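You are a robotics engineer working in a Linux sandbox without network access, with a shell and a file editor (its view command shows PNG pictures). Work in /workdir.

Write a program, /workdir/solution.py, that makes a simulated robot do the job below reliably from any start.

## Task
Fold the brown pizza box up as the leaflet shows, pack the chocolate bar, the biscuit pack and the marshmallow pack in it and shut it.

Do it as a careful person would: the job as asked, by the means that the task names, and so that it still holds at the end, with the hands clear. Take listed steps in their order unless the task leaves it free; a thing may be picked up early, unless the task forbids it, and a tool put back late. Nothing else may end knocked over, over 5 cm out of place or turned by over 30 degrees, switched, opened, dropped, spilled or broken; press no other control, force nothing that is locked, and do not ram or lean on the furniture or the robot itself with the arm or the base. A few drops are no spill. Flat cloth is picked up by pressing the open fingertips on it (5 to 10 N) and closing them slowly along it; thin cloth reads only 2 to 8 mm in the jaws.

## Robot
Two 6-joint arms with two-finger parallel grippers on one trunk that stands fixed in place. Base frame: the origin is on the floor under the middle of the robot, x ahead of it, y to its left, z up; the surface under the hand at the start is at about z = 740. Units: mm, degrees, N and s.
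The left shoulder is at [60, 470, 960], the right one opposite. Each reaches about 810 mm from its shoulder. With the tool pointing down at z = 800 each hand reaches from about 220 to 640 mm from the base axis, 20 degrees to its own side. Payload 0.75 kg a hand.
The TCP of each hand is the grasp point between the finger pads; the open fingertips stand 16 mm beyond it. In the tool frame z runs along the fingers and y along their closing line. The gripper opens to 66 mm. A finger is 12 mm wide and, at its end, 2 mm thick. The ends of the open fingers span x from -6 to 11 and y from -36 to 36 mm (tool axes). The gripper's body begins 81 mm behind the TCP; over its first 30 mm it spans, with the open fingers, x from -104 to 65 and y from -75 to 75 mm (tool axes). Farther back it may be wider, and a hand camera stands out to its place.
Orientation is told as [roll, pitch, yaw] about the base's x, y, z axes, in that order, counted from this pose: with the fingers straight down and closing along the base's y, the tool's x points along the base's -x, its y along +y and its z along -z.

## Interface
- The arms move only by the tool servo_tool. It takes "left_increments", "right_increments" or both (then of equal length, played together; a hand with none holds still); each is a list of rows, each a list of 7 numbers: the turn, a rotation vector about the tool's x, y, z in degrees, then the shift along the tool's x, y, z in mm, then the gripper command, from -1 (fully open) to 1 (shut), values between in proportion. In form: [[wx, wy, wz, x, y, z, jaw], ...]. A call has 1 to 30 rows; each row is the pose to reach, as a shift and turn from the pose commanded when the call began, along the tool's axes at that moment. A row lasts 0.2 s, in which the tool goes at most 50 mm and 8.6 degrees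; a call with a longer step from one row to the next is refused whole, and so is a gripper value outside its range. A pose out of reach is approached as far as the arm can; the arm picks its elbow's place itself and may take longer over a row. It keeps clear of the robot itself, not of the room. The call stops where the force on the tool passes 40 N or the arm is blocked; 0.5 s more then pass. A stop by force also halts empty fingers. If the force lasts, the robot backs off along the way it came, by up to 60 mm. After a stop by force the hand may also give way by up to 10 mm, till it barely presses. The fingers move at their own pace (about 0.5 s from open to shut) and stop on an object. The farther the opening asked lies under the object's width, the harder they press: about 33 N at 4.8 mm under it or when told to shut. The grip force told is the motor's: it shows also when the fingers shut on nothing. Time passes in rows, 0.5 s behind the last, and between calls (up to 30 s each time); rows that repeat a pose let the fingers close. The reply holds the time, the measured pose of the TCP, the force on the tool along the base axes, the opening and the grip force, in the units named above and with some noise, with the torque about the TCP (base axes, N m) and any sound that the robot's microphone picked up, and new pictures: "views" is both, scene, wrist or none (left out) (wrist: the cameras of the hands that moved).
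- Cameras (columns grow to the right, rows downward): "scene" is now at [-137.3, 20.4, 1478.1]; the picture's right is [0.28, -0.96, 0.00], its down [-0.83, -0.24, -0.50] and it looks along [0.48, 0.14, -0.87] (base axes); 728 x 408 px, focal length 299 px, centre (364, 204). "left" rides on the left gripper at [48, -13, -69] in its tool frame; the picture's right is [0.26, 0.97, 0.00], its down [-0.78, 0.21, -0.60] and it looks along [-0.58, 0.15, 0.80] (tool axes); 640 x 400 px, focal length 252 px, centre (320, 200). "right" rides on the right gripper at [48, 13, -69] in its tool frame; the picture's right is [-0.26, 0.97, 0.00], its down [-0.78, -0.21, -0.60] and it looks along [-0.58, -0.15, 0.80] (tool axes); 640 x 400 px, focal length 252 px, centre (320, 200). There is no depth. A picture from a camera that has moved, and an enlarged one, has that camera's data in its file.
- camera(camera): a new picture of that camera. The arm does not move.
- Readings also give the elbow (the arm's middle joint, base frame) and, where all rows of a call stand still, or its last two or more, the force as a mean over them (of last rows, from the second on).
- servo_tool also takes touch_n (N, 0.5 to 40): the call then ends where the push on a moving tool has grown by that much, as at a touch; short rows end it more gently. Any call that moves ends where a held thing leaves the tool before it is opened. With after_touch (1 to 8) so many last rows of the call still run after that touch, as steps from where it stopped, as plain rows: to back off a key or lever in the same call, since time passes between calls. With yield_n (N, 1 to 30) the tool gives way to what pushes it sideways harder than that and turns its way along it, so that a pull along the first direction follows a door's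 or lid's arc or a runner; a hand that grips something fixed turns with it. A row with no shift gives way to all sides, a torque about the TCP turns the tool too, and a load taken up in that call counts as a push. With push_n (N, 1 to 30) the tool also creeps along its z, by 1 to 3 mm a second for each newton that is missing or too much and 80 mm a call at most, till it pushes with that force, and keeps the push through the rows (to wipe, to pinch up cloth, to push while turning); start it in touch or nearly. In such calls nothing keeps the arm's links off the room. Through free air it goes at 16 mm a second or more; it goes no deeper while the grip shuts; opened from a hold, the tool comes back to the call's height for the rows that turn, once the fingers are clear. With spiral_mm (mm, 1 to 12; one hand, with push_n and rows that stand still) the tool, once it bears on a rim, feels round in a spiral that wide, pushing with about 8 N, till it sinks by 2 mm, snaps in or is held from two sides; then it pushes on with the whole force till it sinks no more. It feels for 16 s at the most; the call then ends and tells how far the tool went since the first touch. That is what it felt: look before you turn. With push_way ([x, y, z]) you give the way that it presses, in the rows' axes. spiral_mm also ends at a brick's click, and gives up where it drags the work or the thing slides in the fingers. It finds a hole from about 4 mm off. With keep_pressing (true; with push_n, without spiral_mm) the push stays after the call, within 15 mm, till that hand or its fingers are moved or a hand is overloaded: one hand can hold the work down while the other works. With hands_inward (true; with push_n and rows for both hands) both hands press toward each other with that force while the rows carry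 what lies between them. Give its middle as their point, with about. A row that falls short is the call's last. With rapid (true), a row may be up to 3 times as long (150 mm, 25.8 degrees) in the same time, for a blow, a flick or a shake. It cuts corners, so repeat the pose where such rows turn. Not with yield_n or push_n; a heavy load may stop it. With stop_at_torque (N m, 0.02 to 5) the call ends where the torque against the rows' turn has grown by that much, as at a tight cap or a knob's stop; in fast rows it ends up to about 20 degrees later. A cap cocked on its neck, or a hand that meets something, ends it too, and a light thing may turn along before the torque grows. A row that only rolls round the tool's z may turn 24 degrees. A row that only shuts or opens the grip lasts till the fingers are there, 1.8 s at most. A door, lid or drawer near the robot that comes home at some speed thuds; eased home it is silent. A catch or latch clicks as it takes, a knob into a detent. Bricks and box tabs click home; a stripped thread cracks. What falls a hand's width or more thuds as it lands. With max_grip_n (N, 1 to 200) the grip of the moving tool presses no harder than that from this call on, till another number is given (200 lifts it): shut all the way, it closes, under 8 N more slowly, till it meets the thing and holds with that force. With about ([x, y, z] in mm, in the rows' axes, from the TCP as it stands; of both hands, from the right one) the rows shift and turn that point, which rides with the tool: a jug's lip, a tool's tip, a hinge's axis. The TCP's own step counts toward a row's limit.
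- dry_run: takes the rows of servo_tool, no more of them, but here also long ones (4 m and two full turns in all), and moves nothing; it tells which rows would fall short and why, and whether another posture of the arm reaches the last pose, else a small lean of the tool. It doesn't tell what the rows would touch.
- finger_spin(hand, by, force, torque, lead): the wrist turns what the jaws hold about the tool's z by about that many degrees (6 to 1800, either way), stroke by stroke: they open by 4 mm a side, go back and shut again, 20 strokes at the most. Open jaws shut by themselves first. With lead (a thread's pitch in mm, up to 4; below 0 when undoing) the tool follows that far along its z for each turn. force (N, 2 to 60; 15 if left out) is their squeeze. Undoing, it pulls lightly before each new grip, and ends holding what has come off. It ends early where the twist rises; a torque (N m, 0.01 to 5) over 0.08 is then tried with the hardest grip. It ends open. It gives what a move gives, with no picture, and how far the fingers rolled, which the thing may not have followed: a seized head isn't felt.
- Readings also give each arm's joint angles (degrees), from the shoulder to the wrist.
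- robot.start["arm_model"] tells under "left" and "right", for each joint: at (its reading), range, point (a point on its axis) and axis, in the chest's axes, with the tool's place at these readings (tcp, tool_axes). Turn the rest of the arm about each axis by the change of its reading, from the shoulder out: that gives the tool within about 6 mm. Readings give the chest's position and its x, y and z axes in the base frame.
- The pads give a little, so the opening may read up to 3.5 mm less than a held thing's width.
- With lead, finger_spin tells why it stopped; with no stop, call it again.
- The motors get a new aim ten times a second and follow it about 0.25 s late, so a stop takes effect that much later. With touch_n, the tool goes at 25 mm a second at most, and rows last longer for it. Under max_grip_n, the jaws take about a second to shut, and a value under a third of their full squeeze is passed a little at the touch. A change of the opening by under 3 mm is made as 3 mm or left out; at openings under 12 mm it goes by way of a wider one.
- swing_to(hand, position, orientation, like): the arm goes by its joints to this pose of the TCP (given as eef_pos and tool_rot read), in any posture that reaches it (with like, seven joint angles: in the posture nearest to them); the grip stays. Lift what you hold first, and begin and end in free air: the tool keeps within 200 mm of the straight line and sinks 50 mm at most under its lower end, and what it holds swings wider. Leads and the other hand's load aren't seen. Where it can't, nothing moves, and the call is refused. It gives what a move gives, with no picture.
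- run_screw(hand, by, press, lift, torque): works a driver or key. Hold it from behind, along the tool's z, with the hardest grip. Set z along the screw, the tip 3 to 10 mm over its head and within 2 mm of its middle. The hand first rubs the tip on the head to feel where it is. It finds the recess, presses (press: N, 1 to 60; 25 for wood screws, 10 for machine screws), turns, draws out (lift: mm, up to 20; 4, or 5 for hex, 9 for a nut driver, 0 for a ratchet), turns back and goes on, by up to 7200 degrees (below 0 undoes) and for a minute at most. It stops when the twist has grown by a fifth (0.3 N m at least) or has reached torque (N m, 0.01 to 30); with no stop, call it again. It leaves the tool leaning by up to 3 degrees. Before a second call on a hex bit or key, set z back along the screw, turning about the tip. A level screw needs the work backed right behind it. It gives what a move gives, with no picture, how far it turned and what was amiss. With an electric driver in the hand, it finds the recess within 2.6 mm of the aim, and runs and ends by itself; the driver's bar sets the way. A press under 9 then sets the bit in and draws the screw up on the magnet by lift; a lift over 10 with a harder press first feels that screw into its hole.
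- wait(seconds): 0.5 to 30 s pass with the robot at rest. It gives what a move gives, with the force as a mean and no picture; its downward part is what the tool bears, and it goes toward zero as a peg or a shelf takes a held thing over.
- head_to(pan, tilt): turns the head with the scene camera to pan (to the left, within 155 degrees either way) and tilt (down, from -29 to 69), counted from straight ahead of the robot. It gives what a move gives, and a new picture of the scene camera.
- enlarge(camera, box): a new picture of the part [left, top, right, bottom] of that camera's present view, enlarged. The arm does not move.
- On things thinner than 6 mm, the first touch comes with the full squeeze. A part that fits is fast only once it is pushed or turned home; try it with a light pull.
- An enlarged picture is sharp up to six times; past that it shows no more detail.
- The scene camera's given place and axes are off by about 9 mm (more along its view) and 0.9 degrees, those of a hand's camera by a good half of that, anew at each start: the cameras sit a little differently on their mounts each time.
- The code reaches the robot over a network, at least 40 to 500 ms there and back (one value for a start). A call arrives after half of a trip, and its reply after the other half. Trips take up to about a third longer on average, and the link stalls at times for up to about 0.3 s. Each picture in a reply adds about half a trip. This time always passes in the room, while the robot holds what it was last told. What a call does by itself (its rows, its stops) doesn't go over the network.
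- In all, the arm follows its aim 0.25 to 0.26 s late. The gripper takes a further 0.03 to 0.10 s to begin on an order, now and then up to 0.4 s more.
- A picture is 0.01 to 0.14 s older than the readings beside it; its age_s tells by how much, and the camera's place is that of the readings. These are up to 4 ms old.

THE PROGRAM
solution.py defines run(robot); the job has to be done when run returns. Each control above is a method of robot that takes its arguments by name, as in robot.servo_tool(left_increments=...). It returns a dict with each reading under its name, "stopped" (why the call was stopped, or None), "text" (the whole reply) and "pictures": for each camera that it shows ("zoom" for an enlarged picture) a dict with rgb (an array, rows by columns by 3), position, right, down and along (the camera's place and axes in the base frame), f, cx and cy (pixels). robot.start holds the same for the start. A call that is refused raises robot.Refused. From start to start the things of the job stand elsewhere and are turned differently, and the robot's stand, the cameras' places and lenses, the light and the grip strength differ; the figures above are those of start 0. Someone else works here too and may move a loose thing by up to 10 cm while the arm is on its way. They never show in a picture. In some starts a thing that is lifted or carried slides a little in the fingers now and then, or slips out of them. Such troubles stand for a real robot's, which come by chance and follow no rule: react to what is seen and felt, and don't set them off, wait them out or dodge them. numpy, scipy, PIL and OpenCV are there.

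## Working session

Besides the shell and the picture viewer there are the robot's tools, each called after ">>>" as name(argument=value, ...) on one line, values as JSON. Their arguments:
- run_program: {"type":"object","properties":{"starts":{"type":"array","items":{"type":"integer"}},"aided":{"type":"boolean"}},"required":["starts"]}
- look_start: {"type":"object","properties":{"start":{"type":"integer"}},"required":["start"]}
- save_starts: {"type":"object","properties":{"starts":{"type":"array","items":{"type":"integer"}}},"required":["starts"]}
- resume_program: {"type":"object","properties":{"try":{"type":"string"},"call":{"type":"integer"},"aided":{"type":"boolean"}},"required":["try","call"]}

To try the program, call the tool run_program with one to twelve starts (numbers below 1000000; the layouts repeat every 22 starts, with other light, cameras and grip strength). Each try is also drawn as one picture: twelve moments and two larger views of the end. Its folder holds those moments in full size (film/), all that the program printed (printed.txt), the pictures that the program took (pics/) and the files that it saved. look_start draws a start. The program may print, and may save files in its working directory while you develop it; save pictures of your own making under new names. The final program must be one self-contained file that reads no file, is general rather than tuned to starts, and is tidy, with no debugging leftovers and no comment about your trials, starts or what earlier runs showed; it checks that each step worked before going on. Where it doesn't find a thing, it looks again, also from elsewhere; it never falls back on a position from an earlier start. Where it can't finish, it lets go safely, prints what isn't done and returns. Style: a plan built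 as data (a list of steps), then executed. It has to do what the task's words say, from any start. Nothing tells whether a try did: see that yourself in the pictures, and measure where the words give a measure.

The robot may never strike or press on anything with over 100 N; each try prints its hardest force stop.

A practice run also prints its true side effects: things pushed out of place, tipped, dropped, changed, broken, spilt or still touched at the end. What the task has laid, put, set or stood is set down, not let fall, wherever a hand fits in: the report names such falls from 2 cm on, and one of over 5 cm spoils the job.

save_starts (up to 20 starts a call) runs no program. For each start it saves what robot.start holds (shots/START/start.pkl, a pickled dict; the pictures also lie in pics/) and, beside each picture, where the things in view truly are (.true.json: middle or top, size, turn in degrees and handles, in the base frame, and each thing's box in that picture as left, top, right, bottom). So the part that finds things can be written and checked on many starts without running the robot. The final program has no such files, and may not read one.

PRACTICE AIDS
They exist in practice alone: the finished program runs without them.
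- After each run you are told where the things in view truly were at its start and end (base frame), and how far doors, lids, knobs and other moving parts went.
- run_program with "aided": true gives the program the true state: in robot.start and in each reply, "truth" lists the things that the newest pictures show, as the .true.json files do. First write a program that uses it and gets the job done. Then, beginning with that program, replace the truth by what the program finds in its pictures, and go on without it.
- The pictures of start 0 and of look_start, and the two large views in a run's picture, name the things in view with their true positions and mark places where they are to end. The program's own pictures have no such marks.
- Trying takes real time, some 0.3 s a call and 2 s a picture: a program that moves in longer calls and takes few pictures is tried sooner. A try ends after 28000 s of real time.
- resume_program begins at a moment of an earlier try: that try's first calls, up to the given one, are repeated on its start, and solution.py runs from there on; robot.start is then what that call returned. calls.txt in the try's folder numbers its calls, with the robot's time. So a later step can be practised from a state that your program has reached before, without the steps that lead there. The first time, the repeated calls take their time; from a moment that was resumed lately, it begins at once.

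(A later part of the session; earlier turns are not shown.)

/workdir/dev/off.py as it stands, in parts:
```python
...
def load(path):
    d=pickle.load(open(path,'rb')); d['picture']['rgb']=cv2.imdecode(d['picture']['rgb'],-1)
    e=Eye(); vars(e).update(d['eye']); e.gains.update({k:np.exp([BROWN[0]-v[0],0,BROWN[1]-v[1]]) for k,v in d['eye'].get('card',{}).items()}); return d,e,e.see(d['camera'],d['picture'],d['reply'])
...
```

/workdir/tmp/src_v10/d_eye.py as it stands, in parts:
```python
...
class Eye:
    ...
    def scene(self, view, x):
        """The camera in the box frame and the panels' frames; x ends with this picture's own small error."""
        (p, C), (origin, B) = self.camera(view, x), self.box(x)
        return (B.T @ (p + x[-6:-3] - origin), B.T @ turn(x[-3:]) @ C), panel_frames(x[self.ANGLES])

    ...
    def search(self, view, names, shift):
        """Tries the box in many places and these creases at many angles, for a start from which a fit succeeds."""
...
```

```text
truly, at the end (base frame, mm): brown pizza box middle [424.0, -42.0, 741.0], turned 179.0 degrees; brown pizza box back wall middle [423.0, -140.0, 767.0], turned to 87.6 degrees (shut 90.0, open 0.0); brown pizza box wall top middle [426.0, 51.0, 793.0], turned to 88.1 degrees (shut 90.0, open 0.0); brown pizza box front wall middle [426.0, 55.0, 767.0], turned to 89.4 degrees (shut 90.0, open 0.0); brown pizza box inner wall middle [426.0, 48.0, 768.0], turned to 91.1 degrees (shut 90.0, open 0.0); brown pizza box lid flap middle [426.0, 43.0, 769.0], turned to 86.6 degrees (shut 90.0, open 0.0)
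truly, parts that move: brown pizza box right side turns from 90 (shut) to 0 (open) degrees: 0 at the start, 0 to 160.7 on the way, 89.1 at the end; brown pizza box right back ear turns from 90 (shut) to 0 (open) degrees: 0 at the start, -73 to 150.1 on the way, 89.5 at the end; brown pizza box right front ear turns from 90 (shut) to 0 (open) degrees: -0 at the start, -72.6 to 148.4 on the way, 89.6 at the end; brown pizza box inner wall turns from 90 (shut) to 0 (open) degrees: 0 at the start, 0 to 122.3 on the way, 91.1 at the end; brown pizza box wall top turns from 90 (shut) to 0 (open) degrees: 0 at the start, -0.8 to 89.7 on the way, 88.1 at the end; brown pizza box back wall turns from 90 (shut) to 0 (open) degrees: -0 at the start, -2.5 to 90.5 on the way, 87.6 at the end; brown pizza box front wall turns from 90 (shut) to 0 (open) degrees: -0 at the start, -0.1 to 90.6 on the way, 89.4 at the end; brown pizza box right lid wing turns from 90 (shut) to 0 (open) degrees: 0 at the start, 0 to 160.1 on the way, 94.8 at the end

start 343: the program ran to its end; ended at 1370 s after 602 calls; force stops 0; side effects: none; picture: runs/107_start343/film.png
truly, at the start (base frame, mm): brown pizza box middle [470.0, -28.0, 741.0], turned -162.0 degrees; chocolate bar middle [381.0, 236.0, 748.0], turned -177.0 degrees; brown pizza box inside top [471.0, -29.0, 743.0], turned -162.0 degrees; biscuit pack middle [485.0, 260.0, 751.0], turned -92.0 degrees; marshmallow pack middle [606.0, 256.0, 751.0], turned -36.0 degrees; brown pizza box inner wall middle [415.0, 143.0, 741.0], turned to 0.0 degrees (shut 90.0, open 0.0); brown pizza box wall top middle [424.0, 116.0, 741.0], turned to 0.0 degrees (shut 90.0, open 0.0); brown pizza box right side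 middle [359.0, -64.0, 741.0], turned to 0.0 degrees (shut 90.0, open 0.0); brown pizza box front wall middle [433.0, 89.0, 741.0], turned to -0.0 degrees (shut 90.0, open 0.0); brown pizza box left front ear middle [544.0, 125.0, 741.0], turned to -0.0 degrees (shut 90.0, open 0.0); brown pizza box right front ear middle [321.0, 53.0, 741.0], turned to -0.0 degrees (shut 90.0, open 0.0); brown pizza box right back ear middle [396.0, -180.0, 741.0], turned to 0.0 degrees (shut 90.0, open 0.0); brown pizza box back wall middle [508.0, -144.0, 741.0], turned to -0.0 degrees (shut 90.0, open 0.0); brown pizza box right lid wing middle [443.0, -292.0, 741.0], turned to 0.0 degrees (shut 90.0, open 0.0); brown pizza box left side middle [582.0, 8.0, 741.0], turned to 0.0 degrees (shut 90.0, open 0.0)
truly, at the end (base frame, mm): brown pizza box middle [436.0, -37.0, 741.0], turned 179.0 degrees; brown pizza box back wall middle [434.0, -134.0, 767.0], turned to 87.5 degrees (shut 90.0, open 0.0); brown pizza box wall top middle [438.0, 57.0, 793.0], turned to 88.5 degrees (shut 90.0, open 0.0); brown pizza box front wall middle [438.0, 60.0, 767.0], turned to 89.4 degrees (shut 90.0, open 0.0); brown pizza box inner wall middle [438.0, 53.0, 768.0], turned to 90.7 degrees (shut 90.0, open 0.0); brown pizza box lid flap middle [438.0, 48.0, 772.0], turned to 87.3 degrees (shut 90.0, open 0.0)
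truly, parts that move: brown pizza box inner wall turns from 90 (shut) to 0 (open) degrees: 0 at the start, 0 to 121.7 on the way, 90.7 at the end; brown pizza box wall top turns from 90 (shut) to 0 (open) degrees: 0 at the start, -1.3 to 90 on the way, 88.5 at the end; brown pizza box right side turns from 90 (shut) to 0 (open) degrees: 0 at the start, 0 to 160.7 on the way, 89.4 at the end; brown pizza box front wall turns from 90 (shut) to 0 (open) degrees: -0 at the start, -0.1 to 90.6 on the way, 89.4 at the end; brown pizza box left front ear turns from 90 (shut) to 0 (open) degrees: -0 at the start, -63.8 to 153 on the way, 89.6 at the end; brown pizza box right front ear turns from 90 (shut) to 0 (open) degrees: -0 at the start, -72.9 to 149.5 on the way, 89.6 at the end; brown pizza box right back ear turns from 90 (shut) to 0 (open) degrees: 0 at the start, -73.3 to 151.2 on the way, 89.4 at the end; brown pizza box back wall turns from 90 (shut) to 0 (open) degrees: -0 at the start, -2.3 to 90.5 on the way, 87.5 at the end

start 344: the program ran to its end; ended at 1419 s after 554 calls; force stops 0; side effects: none; picture: runs/107_start344/film.png
truly, at the start (base frame, mm): brown pizza box middle [388.0, -53.0, 741.0], turned -176.0 degrees; chocolate bar middle [351.0, 333.0, 748.0], turned -100.0 degrees; brown pizza box inside top [388.0, -54.0, 743.0], turned -176.0 degrees; biscuit pack middle [461.0, 275.0, 751.0], turned -115.0 degrees; marshmallow pack middle [577.0, 292.0, 751.0], turned 71.0 degrees; brown pizza box right side middle [271.0, -61.0, 741.0], turned to 0.0 degrees (shut 90.0, open 0.0); brown pizza box front wall middle [379.0, 69.0, 741.0], turned to -0.0 degrees (shut 90.0, open 0.0); brown pizza box wall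 top middle [376.0, 98.0, 741.0], turned to -0.0 degrees (shut 90.0, open 0.0); brown pizza box right front ear middle [262.0, 61.0, 741.0], turned to -0.0 degrees (shut 90.0, open 0.0); brown pizza box left side middle [505.0, -44.0, 741.0], turned to 0.0 degrees (shut 90.0, open 0.0); brown pizza box inner wall middle [374.0, 127.0, 741.0], turned to 0.0 degrees (shut 90.0, open 0.0); brown pizza box back wall middle [397.0, -174.0, 741.0], turned to -0.0 degrees (shut 90.0, open 0.0); brown pizza box right back ear middle [280.0, -183.0, 741.0], turned to 0.0 degrees (shut 90.0, open 0.0); brown pizza box left front ear middle [495.0, 78.0, 741.0], turned to -0.0 degrees (shut 90.0, open 0.0); brown pizza box left back ear middle [514.0, -165.0, 741.0], turned to 0.0 degrees (shut 90.0, open 0.0); brown pizza box lid middle [406.0, -291.0, 741.0], turned to -0.0 degrees (shut 90.0, open 0.0)
truly, at the end (base frame, mm): brown pizza box middle [431.0, -32.0, 741.0], turned 180.0 degrees; brown pizza box right back ear middle [367.0, -126.0, 767.0], turned to 89.4 degrees (shut 90.0, open 0.0); brown pizza box wall top middle [431.0, 61.0, 793.0], turned to 88.0 degrees (shut 90.0, open 0.0); brown pizza box back wall middle [430.0, -130.0, 767.0], turned to 87.5 degrees (shut 90.0, open 0.0); brown pizza box front wall middle [431.0, 65.0, 767.0], turned to 89.4 degrees (shut 90.0, open 0.0); brown pizza box inner wall middle [431.0, 57.0, 768.0], turned to 91.2 degrees (shut 90.0, open 0.0); brown pizza box lid flap middle [431.0, 53.0, 771.0], turned to 87.1 degrees (shut 90.0, open 0.0)
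truly, parts that move: brown pizza box right side turns from 90 (shut) to 0 (open) degrees: 0 at the start, 0 to 161.4 on the way, 89.1 at the end; brown pizza box front wall turns from 90 (shut) to 0 (open) degrees: -0 at the start, -0.1 to 90.6 on the way, 89.4 at the end; brown pizza box wall top turns from 90 (shut) to 0 (open) degrees: -0 at the start, -1.2 to 89.5 on the way, 88 at the end; brown pizza box right front ear turns from 90 (shut) to 0 (open) degrees: -0 at the start, -75 to 150.7 on the way, 89.6 at the end; brown pizza box left side turns from 90 (shut) to 0 (open) degrees: 0 at the start, 0 to 162 on the way, 90.7 at the end; brown pizza box inner wall turns from 90 (shut) to 0 (open) degrees: 0 at the start, 0 to 123.2 on the way, 91.2 at the end; brown pizza box back wall turns from 90 (shut) to 0 (open) degrees: -0 at the start, -2.3 to 90.5 on the way, 87.5 at the end; brown pizza box right back ear turns from 90 (shut) to 0 (open) degrees: 0 at the start, -75.4 to 152.1 on the way, 89.4 at the end

start 346: the program ran to its end; ended at 1313 s after 605 calls; force stops 0; side effects: none; picture: runs/107_start346/film.png
truly, at the start (base frame, mm): brown pizza box middle [392.0, -30.0, 741.0], turned -174.0 degrees; chocolate bar middle [338.0, 309.0, 748.0], turned -86.0 degrees; brown pizza box inside top [392.0, -32.0, 743.0], turned -174.0 degrees; biscuit pack middle [448.0, 266.0, 751.0], turned -82.0 degrees; marshmallow pack middle [586.0, 280.0, 751.0], turned 36.0 degrees; brown pizza box right side middle [275.0, -42.0, 741.0], turned to 0.0 degrees (shut 90.0, open 0.0); brown pizza box inner wall middle [374.0, 148.0, 741.0], turned to 0.0 degrees (shut 90.0, open 0.0); brown pizza box wall top middle [377.0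, 120.0, 741.0], turned to 0.0 degrees (shut 90.0, open 0.0); brown pizza box right back ear middle [287.0, -163.0, 741.0], turned to 0.0 degrees (shut 90.0, open 0.0); brown pizza box right front ear middle [263.0, 80.0, 741.0], turned to -0.0 degrees (shut 90.0, open 0.0); brown pizza box front wall middle [379.0, 91.0, 741.0], turned to -0.0 degrees (shut 90.0, open 0.0); brown pizza box back wall middle [404.0, -152.0, 741.0], turned to -0.0 degrees (shut 90.0, open 0.0); brown pizza box left front ear middle [496.0, 103.0, 741.0], turned to -0.0 degrees (shut 90.0, open 0.0); brown pizza box left side middle [508.0, -19.0, 741.0], turned to 0.0 degrees (shut 90.0, open 0.0); brown pizza box right lid wing middle [309.0, -283.0, 741.0], turned to 0.0 degrees (shut 90.0, open 0.0); brown pizza box left back ear middle [520.0, -140.0, 741.0], turned to 0.0 degrees (shut 90.0, open 0.0)
truly, at the end (base frame, mm): brown pizza box middle [433.0, -33.0, 741.0], turned 179.0 degrees; brown pizza box wall top middle [435.0, 60.0, 793.0], turned to 87.8 degrees (shut 90.0, open 0.0); brown pizza box back wall middle [431.0, -131.0, 767.0], turned to 87.5 degrees (shut 90.0, open 0.0); brown pizza box front wall middle [435.0, 64.0, 767.0], turned to 89.4 degrees (shut 90.0, open 0.0); brown pizza box inner wall middle [435.0, 57.0, 768.0], turned to 91.4 degrees (shut 90.0, open 0.0); brown pizza box lid flap middle [435.0, 52.0, 773.0], turned to 87.6 degrees (shut 90.0, open 0.0)
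truly, parts that move: brown pizza box right side turns from 90 (shut) to 0 (open) degrees: 0 at the start, 0 to 149.8 on the way, 89.1 at the end; brown pizza box inner wall turns from 90 (shut) to 0 (open) degrees: 0 at the start, -0.1 to 122.3 on the way, 91.4 at the end; brown pizza box wall top turns from 90 (shut) to 0 (open) degrees: 0 at the start, -0.5 to 89.3 on the way, 87.8 at the end; brown pizza box right back ear turns from 90 (shut) to 0 (open) degrees: 0 at the start, -34.4 to 151.1 on the way, 89.4 at the end; brown pizza box right front ear turns from 90 (shut) to 0 (open) degrees: -0 at the start, -33.9 to 148.9 on the way, 89.6 at the end; brown pizza box front wall turns from 90 (shut) to 0 (open) degrees: -0 at the start, -0.1 to 90.6 on the way, 89.4 at the end; brown pizza box back wall turns from 90 (shut) to 0 (open) degrees: -0 at the start, -2.3 to 90.5 on the way, 87.5 at the end; brown pizza box left front ear turns from 90 (shut) to 0 (open) degrees: -0 at the start, -78.8 to 154.2 on the way, 89.6 at the end

start 348: the program ran to its end; ended at 1273 s after 596 calls; force stops 0; side effects: none; picture: runs/107_start348/film.png
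truly, at the start (base frame, mm): brown pizza box middle [403.0, -93.0, 741.0], turned 165.0 degrees; chocolate bar middle [339.0, 286.0, 748.0], turned -125.0 degrees; brown pizza box inside top [403.0, -95.0, 743.0], turned 165.0 degrees; biscuit pack middle [578.0, 252.0, 751.0], turned 89.0 degrees; marshmallow pack middle [480.0, 368.0, 751.0], turned 14.0 degrees; brown pizza box right side middle [290.0, -62.0, 741.0], turned to 0.0 degrees (shut 90.0, open 0.0); brown pizza box right back ear middle [258.0, -180.0, 741.0], turned to 0.0 degrees (shut 90.0, open 0.0); brown pizza box back wall middle [371.0, -211.0, 741.0], turned to -0.0 degrees (shut 90.0, open 0.0); brown pizza box right front ear middle [323.0, 56.0, 741.0], turned to -0.0 degrees (shut 90.0, open 0.0); brown pizza box front wall middle [436.0, 24.0, 741.0], turned to -0.0 degrees (shut 90.0, open 0.0); brown pizza box wall top middle [443.0, 52.0, 741.0], turned to -0.0 degrees (shut 90.0, open 0.0); brown pizza box left side middle [516.0, -124.0, 741.0], turned to 0.0 degrees (shut 90.0, open 0.0); brown pizza box inner wall middle [451.0, 80.0, 741.0], turned to 0.0 degrees (shut 90.0, open 0.0); brown pizza box left back ear middle [484.0, -242.0, 741.0], turned to 0.0 degrees (shut 90.0, open 0.0); brown pizza box left front ear middle [549.0, -6.0, 741.0], turned to -0.0 degrees (shut 90.0, open 0.0); brown pizza box right lid wing middle [236.0, -299.0, 741.0], turned to 0.0 degrees (shut 90.0, open 0.0)
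truly, at the end (base frame, mm): brown pizza box middle [430.0, -40.0, 741.0], turned 180.0 degrees; brown pizza box right back ear middle [366.0, -133.0, 767.0], turned to 89.4 degrees (shut 90.0, open 0.0); brown pizza box wall top middle [431.0, 53.0, 793.0], turned to 87.6 degrees (shut 90.0, open 0.0); brown pizza box back wall middle [429.0, -138.0, 767.0], turned to 87.5 degrees (shut 90.0, open 0.0); brown pizza box front wall middle [431.0, 56.0, 767.0], turned to 89.4 degrees (shut 90.0, open 0.0); brown pizza box inner wall middle [431.0, 49.0, 768.0], turned to 91.6 degrees (shut 90.0, open 0.0); brown pizza box lid flap middle [431.0, 45.0, 772.0], turned to 87.3 degrees (shut 90.0, open 0.0)
truly, parts that move: brown pizza box right side turns from 90 (shut) to 0 (open) degrees: 0 at the start, 0 to 160.7 on the way, 89 at the end; brown pizza box right back ear turns from 90 (shut) to 0 (open) degrees: 0 at the start, -73.1 to 148.7 on the way, 89.4 at the end; brown pizza box back wall turns from 90 (shut) to 0 (open) degrees: -0 at the start, -2.3 to 90.5 on the way, 87.5 at the end; brown pizza box right front ear turns from 90 (shut) to 0 (open) degrees: -0 at the start, -72.7 to 150.5 on the way, 89.6 at the end; brown pizza box front wall turns from 90 (shut) to 0 (open) degrees: -0 at the start, -0.1 to 90.6 on the way, 89.4 at the end; brown pizza box wall top turns from 90 (shut) to 0 (open) degrees: -0 at the start, -0.8 to 89.7 on the way, 87.6 at the end; brown pizza box left side turns from 90 (shut) to 0 (open) degrees: 0 at the start, 0 to 161.1 on the way, 89.2 at the end; brown pizza box inner wall turns from 90 (shut) to 0 (open) degrees: 0 at the start, 0 to 122.3 on the way, 91.6 at the end
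pack the marshmallow pack: the marshmallow pack is no longer where it was

start 350: the program ran to its end; ended at 1445 s after 660 calls; force stops 0; side effects: none; picture: runs/107_start350/film.png
truly, at the start (base frame, mm): brown pizza box middle [461.0, 6.0, 741.0], turned 160.0 degrees; chocolate bar middle [343.0, 273.0, 748.0], turned -79.0 degrees; brown pizza box inside top [460.0, 4.0, 743.0], turned 160.0 degrees; biscuit pack middle [470.0, 279.0, 751.0], turned -135.0 degrees; marshmallow pack middle [623.0, 298.0, 751.0], turned -165.0 degrees; brown pizza box right side middle [351.0, 46.0, 741.0], turned to -0.0 degrees (shut 90.0, open 0.0); brown pizza box right back ear middle [309.0, -69.0, 741.0], turned to 0.0 degrees (shut 90.0, open 0.0); brown pizza box back wall middle [419.0, -109.0, 741.0], turned to -0.0 degrees (shut 90.0, open 0.0); brown pizza box right front ear middle [392.0, 161.0, 741.0], turned to -0.0 degrees (shut 90.0, open 0.0); brown pizza box front wall middle [502.0, 121.0, 741.0], turned to -0.0 degrees (shut 90.0, open 0.0); brown pizza box right lid wing middle [278.0, -186.0, 741.0], turned to 0.0 degrees (shut 90.0, open 0.0); brown pizza box inner wall middle [522.0, 175.0, 741.0], turned to 0.0 degrees (shut 90.0, open 0.0); brown pizza box lid middle [379.0, -219.0, 741.0], turned to -0.0 degrees (shut 90.0, open 0.0); brown pizza box wall top middle [512.0, 148.0, 741.0], turned to 0.0 degrees (shut 90.0, open 0.0); brown pizza box left side middle [571.0, -34.0, 741.0], turned to 0.0 degrees (shut 90.0, open 0.0); brown pizza box left back ear middle [529.0, -148.0, 741.0], turned to 0.0 degrees (shut 90.0, open 0.0)
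truly, at the end (base frame, mm): brown pizza box middle [431.0, -36.0, 741.0], turned 178.0 degrees; brown pizza box back wall middle [428.0, -134.0, 767.0], turned to 87.6 degrees (shut 90.0, open 0.0); brown pizza box wall top middle [433.0, 57.0, 793.0], turned to 88.8 degrees (shut 90.0, open 0.0); brown pizza box front wall middle [434.0, 60.0, 767.0], turned to 89.4 degrees (shut 90.0, open 0.0); brown pizza box inner wall middle [433.0, 53.0, 768.0], turned to 90.4 degrees (shut 90.0, open 0.0); brown pizza box lid flap middle [433.0, 49.0, 771.0], turned to 87.1 degrees (shut 90.0, open 0.0)
truly, parts that move: brown pizza box right side turns from 90 (shut) to 0 (open) degrees: -0 at the start, -0 to 159.7 on the way, 89.1 at the end; brown pizza box right back ear turns from 90 (shut) to 0 (open) degrees: 0 at the start, -69.7 to 149.9 on the way, 89.5 at the end; brown pizza box back wall turns from 90 (shut) to 0 (open) degrees: -0 at the start, -2.3 to 90.5 on the way, 87.6 at the end; brown pizza box right front ear turns from 90 (shut) to 0 (open) degrees: -0 at the start, -69.3 to 149.3 on the way, 89.6 at the end; brown pizza box front wall turns from 90 (shut) to 0 (open) degrees: -0 at the start, -0.1 to 90.6 on the way, 89.4 at the end; brown pizza box right lid wing turns from 90 (shut) to 0 (open) degrees: 0 at the start, 0 to 160 on the way, 95.4 at the end; brown pizza box inner wall turns from 90 (shut) to 0 (open) degrees: 0 at the start, -0.1 to 122.1 on the way, 90.4 at the end; brown pizza box lid turns from 90 (shut) to 0 (open) degrees: -0 at the start, -5.8 to 92.6 on the way, 92.6 at the end
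```

```bash
cd /workdir; grep -nE "==|TROUBLE|STOP|room|spot|pack marsh|on top|drawn|grasp|near" runs/107_start338/log.txt | cut -d: -f2- | sed 's/  */ /g; s/\[ /[/g; s/<run_path>.//' | cut -c1-150 | head -110
```

```text
0 == 0 find the blank t 0.0
4 == 1 find where the hands truly are t 5.7
11 == 2 make room for the box t 33.1
12 room [414. -16. 178.] [20. 0.1] [605.6 243. 8.4 80.4] [464.3 64.4 144. 96.3] [648.7 105.9 68.1 97.3]
12 spot [648. 332.] -13.207928462779106 123.97682074728664
13 grasp (20, 1) 0.63
14 near [461. 65. 324.] 1.0 [466. 71. -35.]
15 near [460.6 65.2 324. ] 0.98 [466. 71. -35.]
25 room [414. -16. 178.] [20. 0.1] [607.6 243.3 8.1 80.8] [655.5 330.2 168.7 97.2] [648. 104. 70.2 96.2]
25 == 3 stand the right side up t 68.9
146 == 4 stand the left side up t 295.6
228 STOP stopped in row 11 (right hand): the held thing left the tool; the commanded pose is now the measured one
235 == 5 fold the right front ear in t 455.1
267 == 6 fold the left front ear in t 526.0
283 == 7 fold the right back ear in t 565.9
299 == 8 fold the left back ear in t 603.2
315 == 9 raise the front wall t 640.5
362 == 10 roll the inner wall over and lock its tabs t 730.5
380 STOP stopped in row 3 (right hand): the force on the tool passed its limit at 40 N (the readings are from after the stop); th
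380 TROUBLE perform roll_inner lock_tabs press move Stopped: a move ended early: stopped in row 3 (right hand): the force on the tool passed its limit
385 == 11 crease the back wall and fold the flap t 788.1
436 == 12 fold the left wing t 898.3
501 == 13 fold the right wing t 1023.2
572 STOP stopped in row 10 (left hand): the force on the tool passed its limit at 46 N (the readings are from after the stop); th
572 TROUBLE perform stand_wing stand take pinch move Stopped: a move ended early: stopped in row 10 (left hand): the force on the tool passed its limi
654 == 14 raise the back wall t 1303.2
667 == 15 pack the chocolate bar t 1342.6
668 grasp (25, 1) 1.21
669 near [598.8 241.2 8.1] 0.69 [606. 248. -171.]
671 on top l [-158 -262 16] [-166 -288 16] F [7 -2 6] w 27.0 g 0.0
673 drawn l [-130 -271 16] [-138 -296 16] F [-7 3 0] w 27.0 g 0.1
675 grasp (25, 1) 1.21
676 near [580.1 249.7 8.8] 0.88 [583. 257. -171.]
677 near [576.2 248.5 8.5] 0.74 [583. 257. -171.]
686 == 16 pack the biscuit pack t 1390.1
687 grasp (20, 1) 0.72
688 near [651.3 329.6 346.6] 1.0 [655. 336. -13.]
689 near [651.2 329.1 346.9] 0.98 [655. 336. -13.]
699 == 17 pack the marshmallow pack t 1424.1
700 pack marshmallow pack [703.6 48.6 66.7] 0.98 [706. 56. -112.]
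700 grasp (20, -1) 3.91
701 near [701.4 48.5 248.1] 0.97 [706. 56. -112.]
703 on top l [-238 -143 18] [-249 -168 18] F [8 -4 2] w 27.0 g 0.1
705 drawn l [-135 -188 11] [-147 -212 11] F [-8 4 -3] w 27.0 g 0.1
707 pack marshmallow pack [703.1 48.8 66.7] 0.99 [706. 56. -112.]
707 grasp (20, -1) 3.91
708 near [702. 48.8 247.8] 0.98 [706. 56. -112.]
710 on top l [-238 -141 17] [-250 -165 17] F [8 -4 2] w 27.0 g 0.0
712 drawn l [-136 -188 11] [-147 -212 11] F [-9 4 -3] w 27.0 g 0.0
714 pack marshmallow pack [704.4 48.9 67.4] 0.97 [706. 56. -112.]
714 grasp (25, -1) 3.91
715 near [700.8 49.3 248.1] 0.96 [706. 56. -112.]
717 on top l [-238 -142 20] [-249 -166 20] F [8 -3 2] w 27.0 g 0.0
719 drawn l [-136 -189 13] [-147 -213 13] F [-7 3 -3] w 27.0 g 0.0
721 pack marshmallow pack [704.4 48.9 67.4] 0.97 [706. 56. -112.]
721 grasp (25, -1) 3.91
722 near [701.5 48.5 248.1] 0.98 [706. 56. -112.]
724 on top l [-239 -142 19] [-251 -166 19] F [10 -4 2] w 27.0 g 0.1
726 drawn l [-136 -188 13] [-147 -213 13] F [-8 3 -3] w 27.0 g 0.1
727 TROUBLE perform pack transfer pick_up Failed: the marshmallow pack lies out of reach
730 pack marshmallow pack [702.6 49. 66.3] 0.98 [705. 56. -112.]
730 grasp (20, -1) 3.91
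731 near [700.4 50. 248.1] 0.95 [705. 56. -112.]
733 on top l [-238 -144 17] [-250 -169 17] F [10 -5 3] w 27.0 g 0.1
735 drawn l [-136 -188 12] [-148 -213 12] F [-7 3 -5] w 27.0 g 0.0
737 pack marshmallow pack [702.2 49.2 66.7] 0.98 [705. 56. -112.]
737 grasp (20, -1) 3.89
738 near [701.5 48.9 247.8] 0.98 [705. 56. -112.]
740 on top l [-239 -142 18] [-250 -167 18] F [8 -3 3] w 27.0 g 0.0
742 drawn l [-136 -188 11] [-147 -213 12] F [-8 3 -3] w 27.0 g 0.0
744 pack marshmallow pack [702.3 48.3 66.7] 0.99 [706. 56. -112.]
744 grasp (20, -1) 3.9
745 near [701.8 48.5 247.8] 1.0 [706. 56. -112.]
747 on top l [-237 -140 20] [-248 -165 20] F [6 -2 2] w 27.0 g 0.0
749 drawn l [-133 -188 10] [-144 -213 10] F [-6 3 -3] w 27.0 g 0.1
751 pack marshmallow pack [702.2 48.3 67.4] 0.98 [706. 56. -112.]
751 grasp (25, -1) 3.88
752 near [701.7 48.5 247.8] 0.98 [706. 56. -112.]
754 on top l [-238 -142 16] [-249 -167 16] F [11 -6 3] w 27.0 g 0.0
756 drawn l [-137 -188 11] [-148 -213 11] F [-8 4 -4] w 27.0 g 0.1
757 TROUBLE perform pack transfer pick_up Failed: the marshmallow pack lies out of reach
760 pack marshmallow pack [703.7 49.3 66. ] 0.99 [706. 56. -112.]
760 grasp (15, -1) 3.92
761 near [701.7 48.5 247.4] 0.98 [706. 56. -112.]
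763 on top l [-239 -143 17] [-251 -168 17] F [11 -5 2] w 27.0 g 0.0
765 drawn l [-135 -191 11] [-146 -215 11] F [-4 1 -3] w 27.0 g 0.2
767 pack marshmallow pack [704. 48. 68.1] 0.96 [705. 56. -112.]
767 grasp (25, -1) 3.9
768 near [702. 48.4 247. ] 0.98 [705. 56. -112.]
770 on top l [-238 -143 16] [-249 -168 15] F [10 -6 2] w 27.0 g 0.2
772 drawn l [-136 -188 11] [-147 -213 11] F [-6 4 -3] w 27.0 g 0.0
774 pack marshmallow pack [703.6 48.4 67. ] 0.98 [705. 56. -112.]
774 grasp (20, -1) 3.91
775 near [701.5 48.7 247. ] 0.97 [705. 56. -112.]
777 on top l [-241 -140 21] [-252 -165 21] F [11 -5 2] w 27.0 g 0.0
779 drawn l [-137 -188 13] [-148 -212 13] F [-5 2 -3] w 27.0 g 0.1
781 pack marshmallow pack [702.6 47.6 67.4] 0.97 [705. 56. -112.]
781 grasp (25, -1) 3.9
782 near [701.8 48.5 247. ] 0.99 [705. 56. -112.]
784 on top l [-237 -143 19] [-249 -167 19] F [10 -6 2] w 27.0 g 0.0
786 drawn l [-136 -188 13] [-148 -213 12] F [-9 4 -3] w 27.0 g 0.0
787 TROUBLE perform pack transfer pick_up Failed: the marshmallow pack lies out of reach
```

```bash
cd /workdir && python3 - <<'EOF'
import glob,pickle,re
last=None
for f in sorted(glob.glob('runs/107_start338/s[0-9]*.pkl')+glob.glob('runs/107_start338/v[0-9]*.pkl'),key=lambda f:int(re.search(r'/[sv](\d+)',f)[1])):
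    T=pickle.load(open(f,'rb'))['things']; t=T.get('marshmallow pack')
    cur=t and (tuple(t['centre']),t['yaw'])
    if cur and (last is None or max(abs(a-b) for a,b in zip(cur[0],last[0]))>2): print(f.split('/')[-1],cur,T['brown pizza box']['centre']); last=cur
EOF
./L 107_start338 368 385 150; ./L 107_start338 560 573 170
```

```text
v004_scene.pkl ((650.0, 111.0, 751.0), -110.0) [353.0, -161.0, 741.0]
s275.pkl ((706.0, 56.0, 751.0), -112.0) [423.0, -13.0, 741.0]
371 miss [65. -95.3 56. ] [3.6 -3.4 4.1]
372 eased l [-56 -93 15] [-56 -101 15] F [1 -2 -1] w 8.0 g 28.5 front 90.5 rim 60.1 inner 119.4
373 eased l [-56 -92 15] [-56 -101 15] F [2 -3 0] w 8.8 g 7.3 front 90.4 rim 64.8 inner 115.0
374 eased l [-55 -90 15] [-55 -103 15] F [0 0 0] w 12.4 g 0.0 front 90.3 rim 69.2 inner 108.5
374 top r [68 -98 59] [68 -98 59] F [0 1 23] w 0.0 g 25.5 front 90.3 rim 69.2 inner 108.5
375 miss [65. -95.3 56. ] [2.9 -2.6 2.8]
376 eased l [-56 -92 15] [-56 -101 15] F [1 0 1] w 8.2 g 32.7 front 90.4 rim 70.0 inner 110.1
377 TEXT ['heard: click, click']
377 eased l [-56 -92 15] [-56 -101 15] F [0 0 2] w 9.0 g 6.4 front 90.5 rim 80.4 inner 100.0
378 eased l [-56 -90 15] [-56 -102 15] F [0 0 0] w 12.0 g 0.1 front 90.5 rim 86.1 inner 94.3
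378 top r [68 -96 57] [68 -96 57] F [-3 -9 24] w 0.0 g 25.4 front 90.5 rim 86.1 inner 94.3
380 STOP stopped in row 3 (right hand): the force on the tool passed its limit at 40 N (the readings are from after the stop); th
380 TROUBLE perform roll_inner lock_tabs press move Stopped: a move ended early: stopped in row 3 (right hand): the force on the tool passed its limit
380 exc l [-55 -90 15] [-55 -102 15] F [0 0 0] w 12.0 g 0.0
380 exc r [68 -96 58] [68 -96 58] F [1 5 0] w 0.0 g 25.7
380 box [423. -15.1 176.1] 0.98 [431.0, -6.0, 742.0] 176.0 0 front 47~1/89 rim 1~1/89 inner 37~2/90 rfe 85~2/90 rbe 84~2/83 ls 93~0/90 lfe 84~1/90 lbe
385 ck10 box [424.3 -10.7 176.6] 0.99 [429.0, -5.0, 742.0] 177.0 0 rbe 84~2/83 lbe 85~1/84
385 == 11 crease the back wall and fold the flap t 788.1
385 station [414. -16. 178.] [424.3 -10.7 176.6] [0.1 0. ]
563 seat -2.3 -38 r [146 274 -1] [80 274 2] F [-1 -1 22] w 66.0 g 0.1 rw 20.0
565 stage r [127 275 5] [85 275 2] F [5 5 30] w 42.0 g 11.0 rw 28.1
566 stage r [126 275 9] [85 275 2] F [4 4 26] w 41.6 g 11.7 rw 34.6
567 stage r [125 275 13] [85 275 2] F [6 4 29] w 41.2 g 13.1 rw 40.9
568 stage r [123 275 17] [85 275 3] F [6 5 28] w 40.4 g 10.4 rw 47.3
569 stage r [117 275 27] [89 275 4] F [5 4 14] w 36.0 g 8.6 rw 63.8
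570 rolled r [144 273 29] [79 274 28] F [-4 -3 -3] w 65.6 g 0.1 rw 30.6
571 pried box [424.1 -26.2 175.8] 0.93 [429.0, -20.0, 741.0] 176.0 0 flap 53~0/50 rbe 84~2/83 rw 29~1/31 lbe 86~0/84 lw 98~0/96
572 STOP stopped in row 10 (left hand): the force on the tool passed its limit at 46 N (the readings are from after the stop); th
572 TROUBLE perform stand_wing stand take pinch move Stopped: a move ended early: stopped in row 10 (left hand): the force on the tool passed its limit at 46 N (the readi
572 exc l [30 37 4] [-30 9 3] F [0 0 3] w 66.0 g 0.0
572 exc r [115 273 16] [100 273 16] F [4 3 14] w 14.6 g 7.8
572 box [424.1 -26.2 175.8] 0.93 [429.0, -20.0, 742.0] 176.0 0 flap 53~0/50 rbe 84~2/83 rw 29~1/54 lbe 86~0/84 lw 98~0/96
```

```bash
cd /workdir && ./L 107_start338 501 562 120 | grep -v stage; python3 - <<'EOF'
import glob,pickle,re,numpy as np
np.set_printoptions(precision=0,suppress=True)
for f in sorted(glob.glob('runs/107_start338/v5[0-9]*scene.pkl')):
    r=pickle.load(open(f,'rb'))['reply']
    if 500<int(re.search(r'/v(\d+)',f)[1])<580: print(f[-14:],np.array(r['left_contact_force']),np.array(r['left_eef_pos']),np.array(r['left_tool_rot']),np.array(r['right_eef_pos']),np.array(r['right_tool_rot']))
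EOF
ls runs/107_start338/pics | awk -F_ '$1>=565 && $1<=575' | head; ls runs/107_start338/fit57*
```

```text
501 gauge left wing 97.3 0.15 98.3 95.7
501 ck12 box [413.1 -15.6 172.8] 0.97 [418.0, -10.0, 741.0] 173.0 0 back 2~1/2 lid -1~2/-2 flap 53~1/51 rbe 84~2/83 lbe 
501 == 13 fold the right wing t 1023.2
501 station [418. -28. 178.] [413.1 -15.6 172.8] [0.3 0. ]
504 hold [0. 5. -8.7] l [-32 5 2] [34 4 2] F [0 0 9] w 65.8 g 0.0
509 hold [0. -6.2 -7.9] r [-11 217 0] [13 217 0] F [-1 -4 9] w 24.2 g 0.6
511 dragged [-2.4 -9.8 4.1] [-2 4 1] [-8 3 14] [-3.2 -3.2 0.4] [11. -7.2 2.6]
513 dragged [-9.4 -3.4 2.4] [2 -1 1] [-4 4 13] [5.5 3.8 -0.1] [8.9 -9.1 2.9]
515 dragged [-11.1 -1.4 2.4] [4 -1 4] [-1 5 6] [-1.1 -1.5 0.6] [7.4 -7.9 2.6]
517 dragged [-9.6 -0.8 2.2] [5 -2 7] [0 4 6] [-6. -4.8 0.1] [6.7 -6.9 2.7]
519 dragged [-8.3 -0.3 1.9] [4 0 7] [1 4 6] [-10.7 -6.4 0.5] [6.2 -6.8 2.7]
521 dragged box [426.1 -27.8 176. ] 0.97 [431.0, -22.0, 741.0] 176.0 0 back 1~1/0 lid -1~1/-0 flap 53~0/50 rbe 84~2/83 l
525 hold [-2.1 4.5 -8.7] l [30 37 3] [-29 9 3] F [-3 3 17] w 66.0 g 0.2
525 base [0. 0. -1.] [0. -1. 0.]
527 hand off right [1.1 1.7 0.1] 0.9
532 seat -2.2 -35 r [143 274 0] [77 274 2] F [-1 0 19] w 66.0 g 0.1 rw 0.1
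538 rolled r [143 272 27] [77 272 27] F [-4 -3 -2] w 66.0 g 0.0 rw 5.3
549 seat -2.0 -45 r [146 275 0] [80 275 2] F [-3 -2 21] w 66.0 g 0.0 rw 5.3
556 rolled r [144 273 28] [78 273 28] F [-4 -4 -3] w 66.0 g 0.1 rw 20.0
v501_scene.pkl [ 1. -1. -0.] [305. 388. 994.] [  3.  -0. -23.] [ 306. -394. 1050.] [ 0. -2. 16.]
v503_scene.pkl [-1.  1.  1.] [411. -14. 774.] [-4. 27. 78.] [ 304. -394. 1049.] [ 0. -2. 16.]
v506_scene.pkl [-0. -0.  8.] [410. -16. 756.] [-3. 27. 77.] [ 387. -229.  774.] [ -1. -37.  84.]
v511_scene.pkl [-2.  4.  2.] [419. -26. 756.] [-4. 28. 83.] [ 403. -234.  758.] [ -1. -36.  90.]
v513_scene.pkl [ 2. -2.  2.] [409. -43. 757.] [-4. 28. 83.] [ 419. -242.  758.] [ -1. -37.  90.]
v515_scene.pkl [ 4. -2.  5.] [407. -42. 756.] [-4. 28. 83.] [ 421. -246.  758.] [ -1. -37.  90.]
v517_scene.pkl [ 5. -3.  7.] [402. -41. 757.] [-4. 28. 83.] [ 420. -249.  758.] [ -1. -37.  90.]
v519_scene.pkl [ 4. -0.  8.] [398. -41. 757.] [-4. 28. 84.] [ 420. -250.  758.] [ -1. -37.  90.]
v521_scene.pkl [ 4. -1.  0.] [306. 388. 995.] [  3.  -0. -23.] [ 305. -396. 1053.] [ 0. -2. 16.]
v523_scene.pkl [-1.  1.  2.] [421. -56. 777.] [  5. -29. -75.] [ 304. -396. 1052.] [ 0. -2. 16.]
v527_scene.pkl [ 2. -4. 18.] [423. -53. 762.] [  4. -29. -74.] [ 302. -286.  784.] [  1.   0. -94.]
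v540_scene.pkl [ 2. -1. 20.] [422. -53. 763.] [  4. -29. -74.] [ 302. -283.  785.] [  2.   2. -93.]
v558_scene.pkl [ 0. -0. 22.] [422. -53. 762.] [  4. -29. -74.] [ 299. -281.  785.] [  2.   1. -94.]
v571_scene.pkl [ 1.  0. 21.] [422. -52. 762.] [  4. -29. -74.] [ 299. -282.  785.] [  1.   2. -94.]
v576_scene.pkl [ 3. -2.  0.] [302. 388. 997.] [  3.  -1. -23.] [ 309. -394. 1045.] [ 1. -2. 17.]
v578_scene.pkl [-2.  1.  2.] [420. -54. 777.] [  5. -29. -75.] [ 309. -393. 1046.] [ 1. -2. 17.]
565_zoom.json
565_zoom.png
567_zoom.json
567_zoom.png
569_zoom.json
569_zoom.png
571_zoom.json
571_zoom.png
574_zoom.json
574_zoom.png
runs/107_start338/fit571_right.jpg
runs/107_start338/fit571_scene.jpg
runs/107_start338/fit576_scene.jpg
runs/107_start338/fit578_scene.jpg
```

```bash
cd /workdir && ls && wc -l src/*.py && cat build.py
```

```text
L
S
__pycache__
build.py
dev
mk.sh
pics
runs
shots
solution.py
src
start0
tmp
    49 src/a_head.py
    65 src/b_arm.py
   104 src/c_card.py
   402 src/d_eye.py
   140 src/e_move.py
  1079 src/f_job.py
    54 src/g_plan.py
  1893 total
"""python3 build.py EXPERIMENT.py [RUNDIR K]   |   python3 build.py final"""
import sys,glob,base64,pickle,re,py_compile
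parts=[open(f).read() for f in sorted(glob.glob('/workdir/src/[a-f]_*.py'))]
if sys.argv[1]=='final':
    t=''.join(parts)+open('/workdir/src/g_plan.py').read()
    t=''.join(l for l in t.splitlines(True) if not l.rstrip().endswith('# DEV'))
else:
    res=None
    if len(sys.argv)>2:
        d=glob.glob(f'/workdir/runs/{sys.argv[2]}*')[0]; k=-1 if sys.argv[3][0]=='s' else int(sys.argv[3]); raw=open(f'{d}/ck{k:02d}.pkl' if k>=0 else f'{d}/{sys.argv[3]}.pkl','rb').read()
        D=pickle.loads(raw); D['n']=int(sys.argv[4]) if len(sys.argv)>4 else D['n']; res=(k,base64.b64encode(pickle.dumps(D)).decode()); print('resume',d.split('/')[-1],'call',D['n'])
    t=''.join(parts)+open('/workdir/src/g_plan.py').read()+'\n'+open('/workdir/dev/hooks.py').read()+f'RESUME = {res!r}\n'+open(sys.argv[1]).read()+'\n'+open('/workdir/dev/run.py').read()
open('/workdir/solution.py','w').write(t); py_compile.compile('/workdir/solution.py',doraise=True)
```

```bash
cd /workdir && cat src/a_head.py src/b_arm.py
```

```text
"""Folds a pizza box from its flat blank, packs three packs in it and shuts it.

Lengths are in mm, angles in degrees, forces in N. The box frame has its origin on the table under the
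middle of the box's floor, Y toward the lid, X toward the box's right side and Z up.
"""
import re
from itertools import product

import cv2
import numpy as np
from scipy.spatial.transform import Rotation

TABLE = 740.
HANDS = ('left', 'right')
X, Y, Z = np.eye(3)


class Failed(Exception):
    """A step could not be done."""


class Stopped(Failed):
    """A move ended early."""


def unit(v):
    return np.asarray(v, float) / np.linalg.norm(v)


def turn(vector):
    """The rotation matrix of a rotation vector."""
    return cv2.Rodrigues(np.radians(np.asarray(vector, float)))[0]


def turn_of(R):
    return np.degrees(Rotation.from_matrix(R).as_rotvec())


def frame(z, y):
    """Tool axes with the fingers along z, closing as nearly along y as that allows."""
    z = unit(z)
    y = unit(y - z * (y @ z))
    return np.c_[np.cross(y, z), y, z]


def wrap(angle):
    return (angle + 180) % 360 - 180


# ---------------------------------------------------------------------------------------------- arms

SHOULDER = {'left': np.array([60., 470, 960]), 'right': np.array([60., -470, 960])}
PLATE = 170., 880.                                      # front edge and top of the plate that bears the arms
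UPPER_ARM, FOREARM, HAND = 305.9, 300., 199.8
DOWN = np.diag([-1., 1, -1])
FLANGE = np.array([[0., 0, 1], [0, 1, 0], [-1, 0, 0]])
STIFFNESS = np.array([3.2, 7., 4.6, 1.1, 1.9, .6])      # N m per degree
PLAY = np.array([.13, .71, .37, .12, .16, .15])         # how far friction keeps each joint behind its aim
TIP_X, TIP_Z = 3.7, 16.5                                # middle of a fingertip's edge in the tool frame


def joints_of(hand, p, R):
    """Joint angles of the elbow-up posture."""
    W = p - HAND * R[:, 2] - SHOULDER[hand]
    D = min(np.linalg.norm(W), UPPER_ARM + FOREARM - 1)
    rise = np.arctan2(W[2], np.hypot(*W[:2])) + np.arccos((UPPER_ARM ** 2 + D * D - FOREARM ** 2) / (2 * UPPER_ARM * D))
    bend = np.arccos((D * D - UPPER_ARM ** 2 - FOREARM ** 2) / (2 * UPPER_ARM * FOREARM))
    q = np.degrees([np.arctan2(W[1], W[0]), -rise, bend])
    Q = (turn(Z * q[0]) @ turn(Y * (q[1] + q[2]))).T @ R @ FLANGE.T
    wrist = [np.arctan2(Q[1, 0], -Q[2, 0]), np.arccos(np.clip(Q[0, 0], -1, 1)), np.arctan2(Q[0, 1], Q[0, 2])]
    return np.r_[q, np.degrees(wrist)]


def chain(hand, q):
    """The tool's place and axes, and a point and the axis of each joint."""
    p, R, points, axes = SHOULDER[hand], np.eye(3), [], []
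    for angle, axis, length in zip(q, (Z, Y, Y, X, Y, X), (0, UPPER_ARM, FOREARM, 0, 0, HAND)):
        R = R @ turn(axis * angle)
        points.append(p)
        axes.append(R @ axis)
        p = p + length * R[:, 0]
    return p, R @ FLANGE, np.array(points), np.array(axes)


def block(low, high):
    return np.array([[x, y, z] for x in (low[0], high[0]) for y in (low[1], high[1]) for z in (low[2], high[2])], float)


def gripper_blocks(lens):
    return [block((-32, -75, -115), (28, 75, -81)), block((-32, -30, -230), (32, 30, -115)),
            block((-108, -24, -150), (-30, 24, -98)), block((30, lens - 12, -100), (66, lens + 12, -62))]


PLATE_HULL = block((0, -600, PLATE[1] - 10), (PLATE[0], 600, PLATE[1]))
BLOCKS = {'left': gripper_blocks(-13), 'right': gripper_blocks(13)}
GRIPPER = {hand: np.vstack(BLOCKS[hand]) for hand in HANDS}
SKIN = {hand: np.vstack([(part[:, None] + part).reshape(-1, 3) / 2 for part in BLOCKS[hand]]) for hand in HANDS}


def arm_hulls(hand, q, width):
    """The arm as convex pieces, each given by its corners (base frame)."""
    p, R, points, _ = chain(hand, q)
    parts = [np.vstack([block((-2, s * width / 2, 17), (9.5, s * (width / 2 + 1), 17)),
                        block((-26, s * width / 2, -81), (35, s * (width / 2 + 28), -45))]) for s in (-1, 1)]
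    link = block((-38,) * 3, (38,) * 3)
    return ([part @ R.T + p for part in parts + BLOCKS[hand]]
            + [np.vstack([link + points[k], link + points[k + 1]]) for k in (1, 2)])


def read_pose(reply, hand):
    return (np.array(reply[hand + '_eef_pos'], float),
            Rotation.from_euler('xyz', reply[hand + '_tool_rot'], degrees=True).as_matrix() @ DOWN)
```

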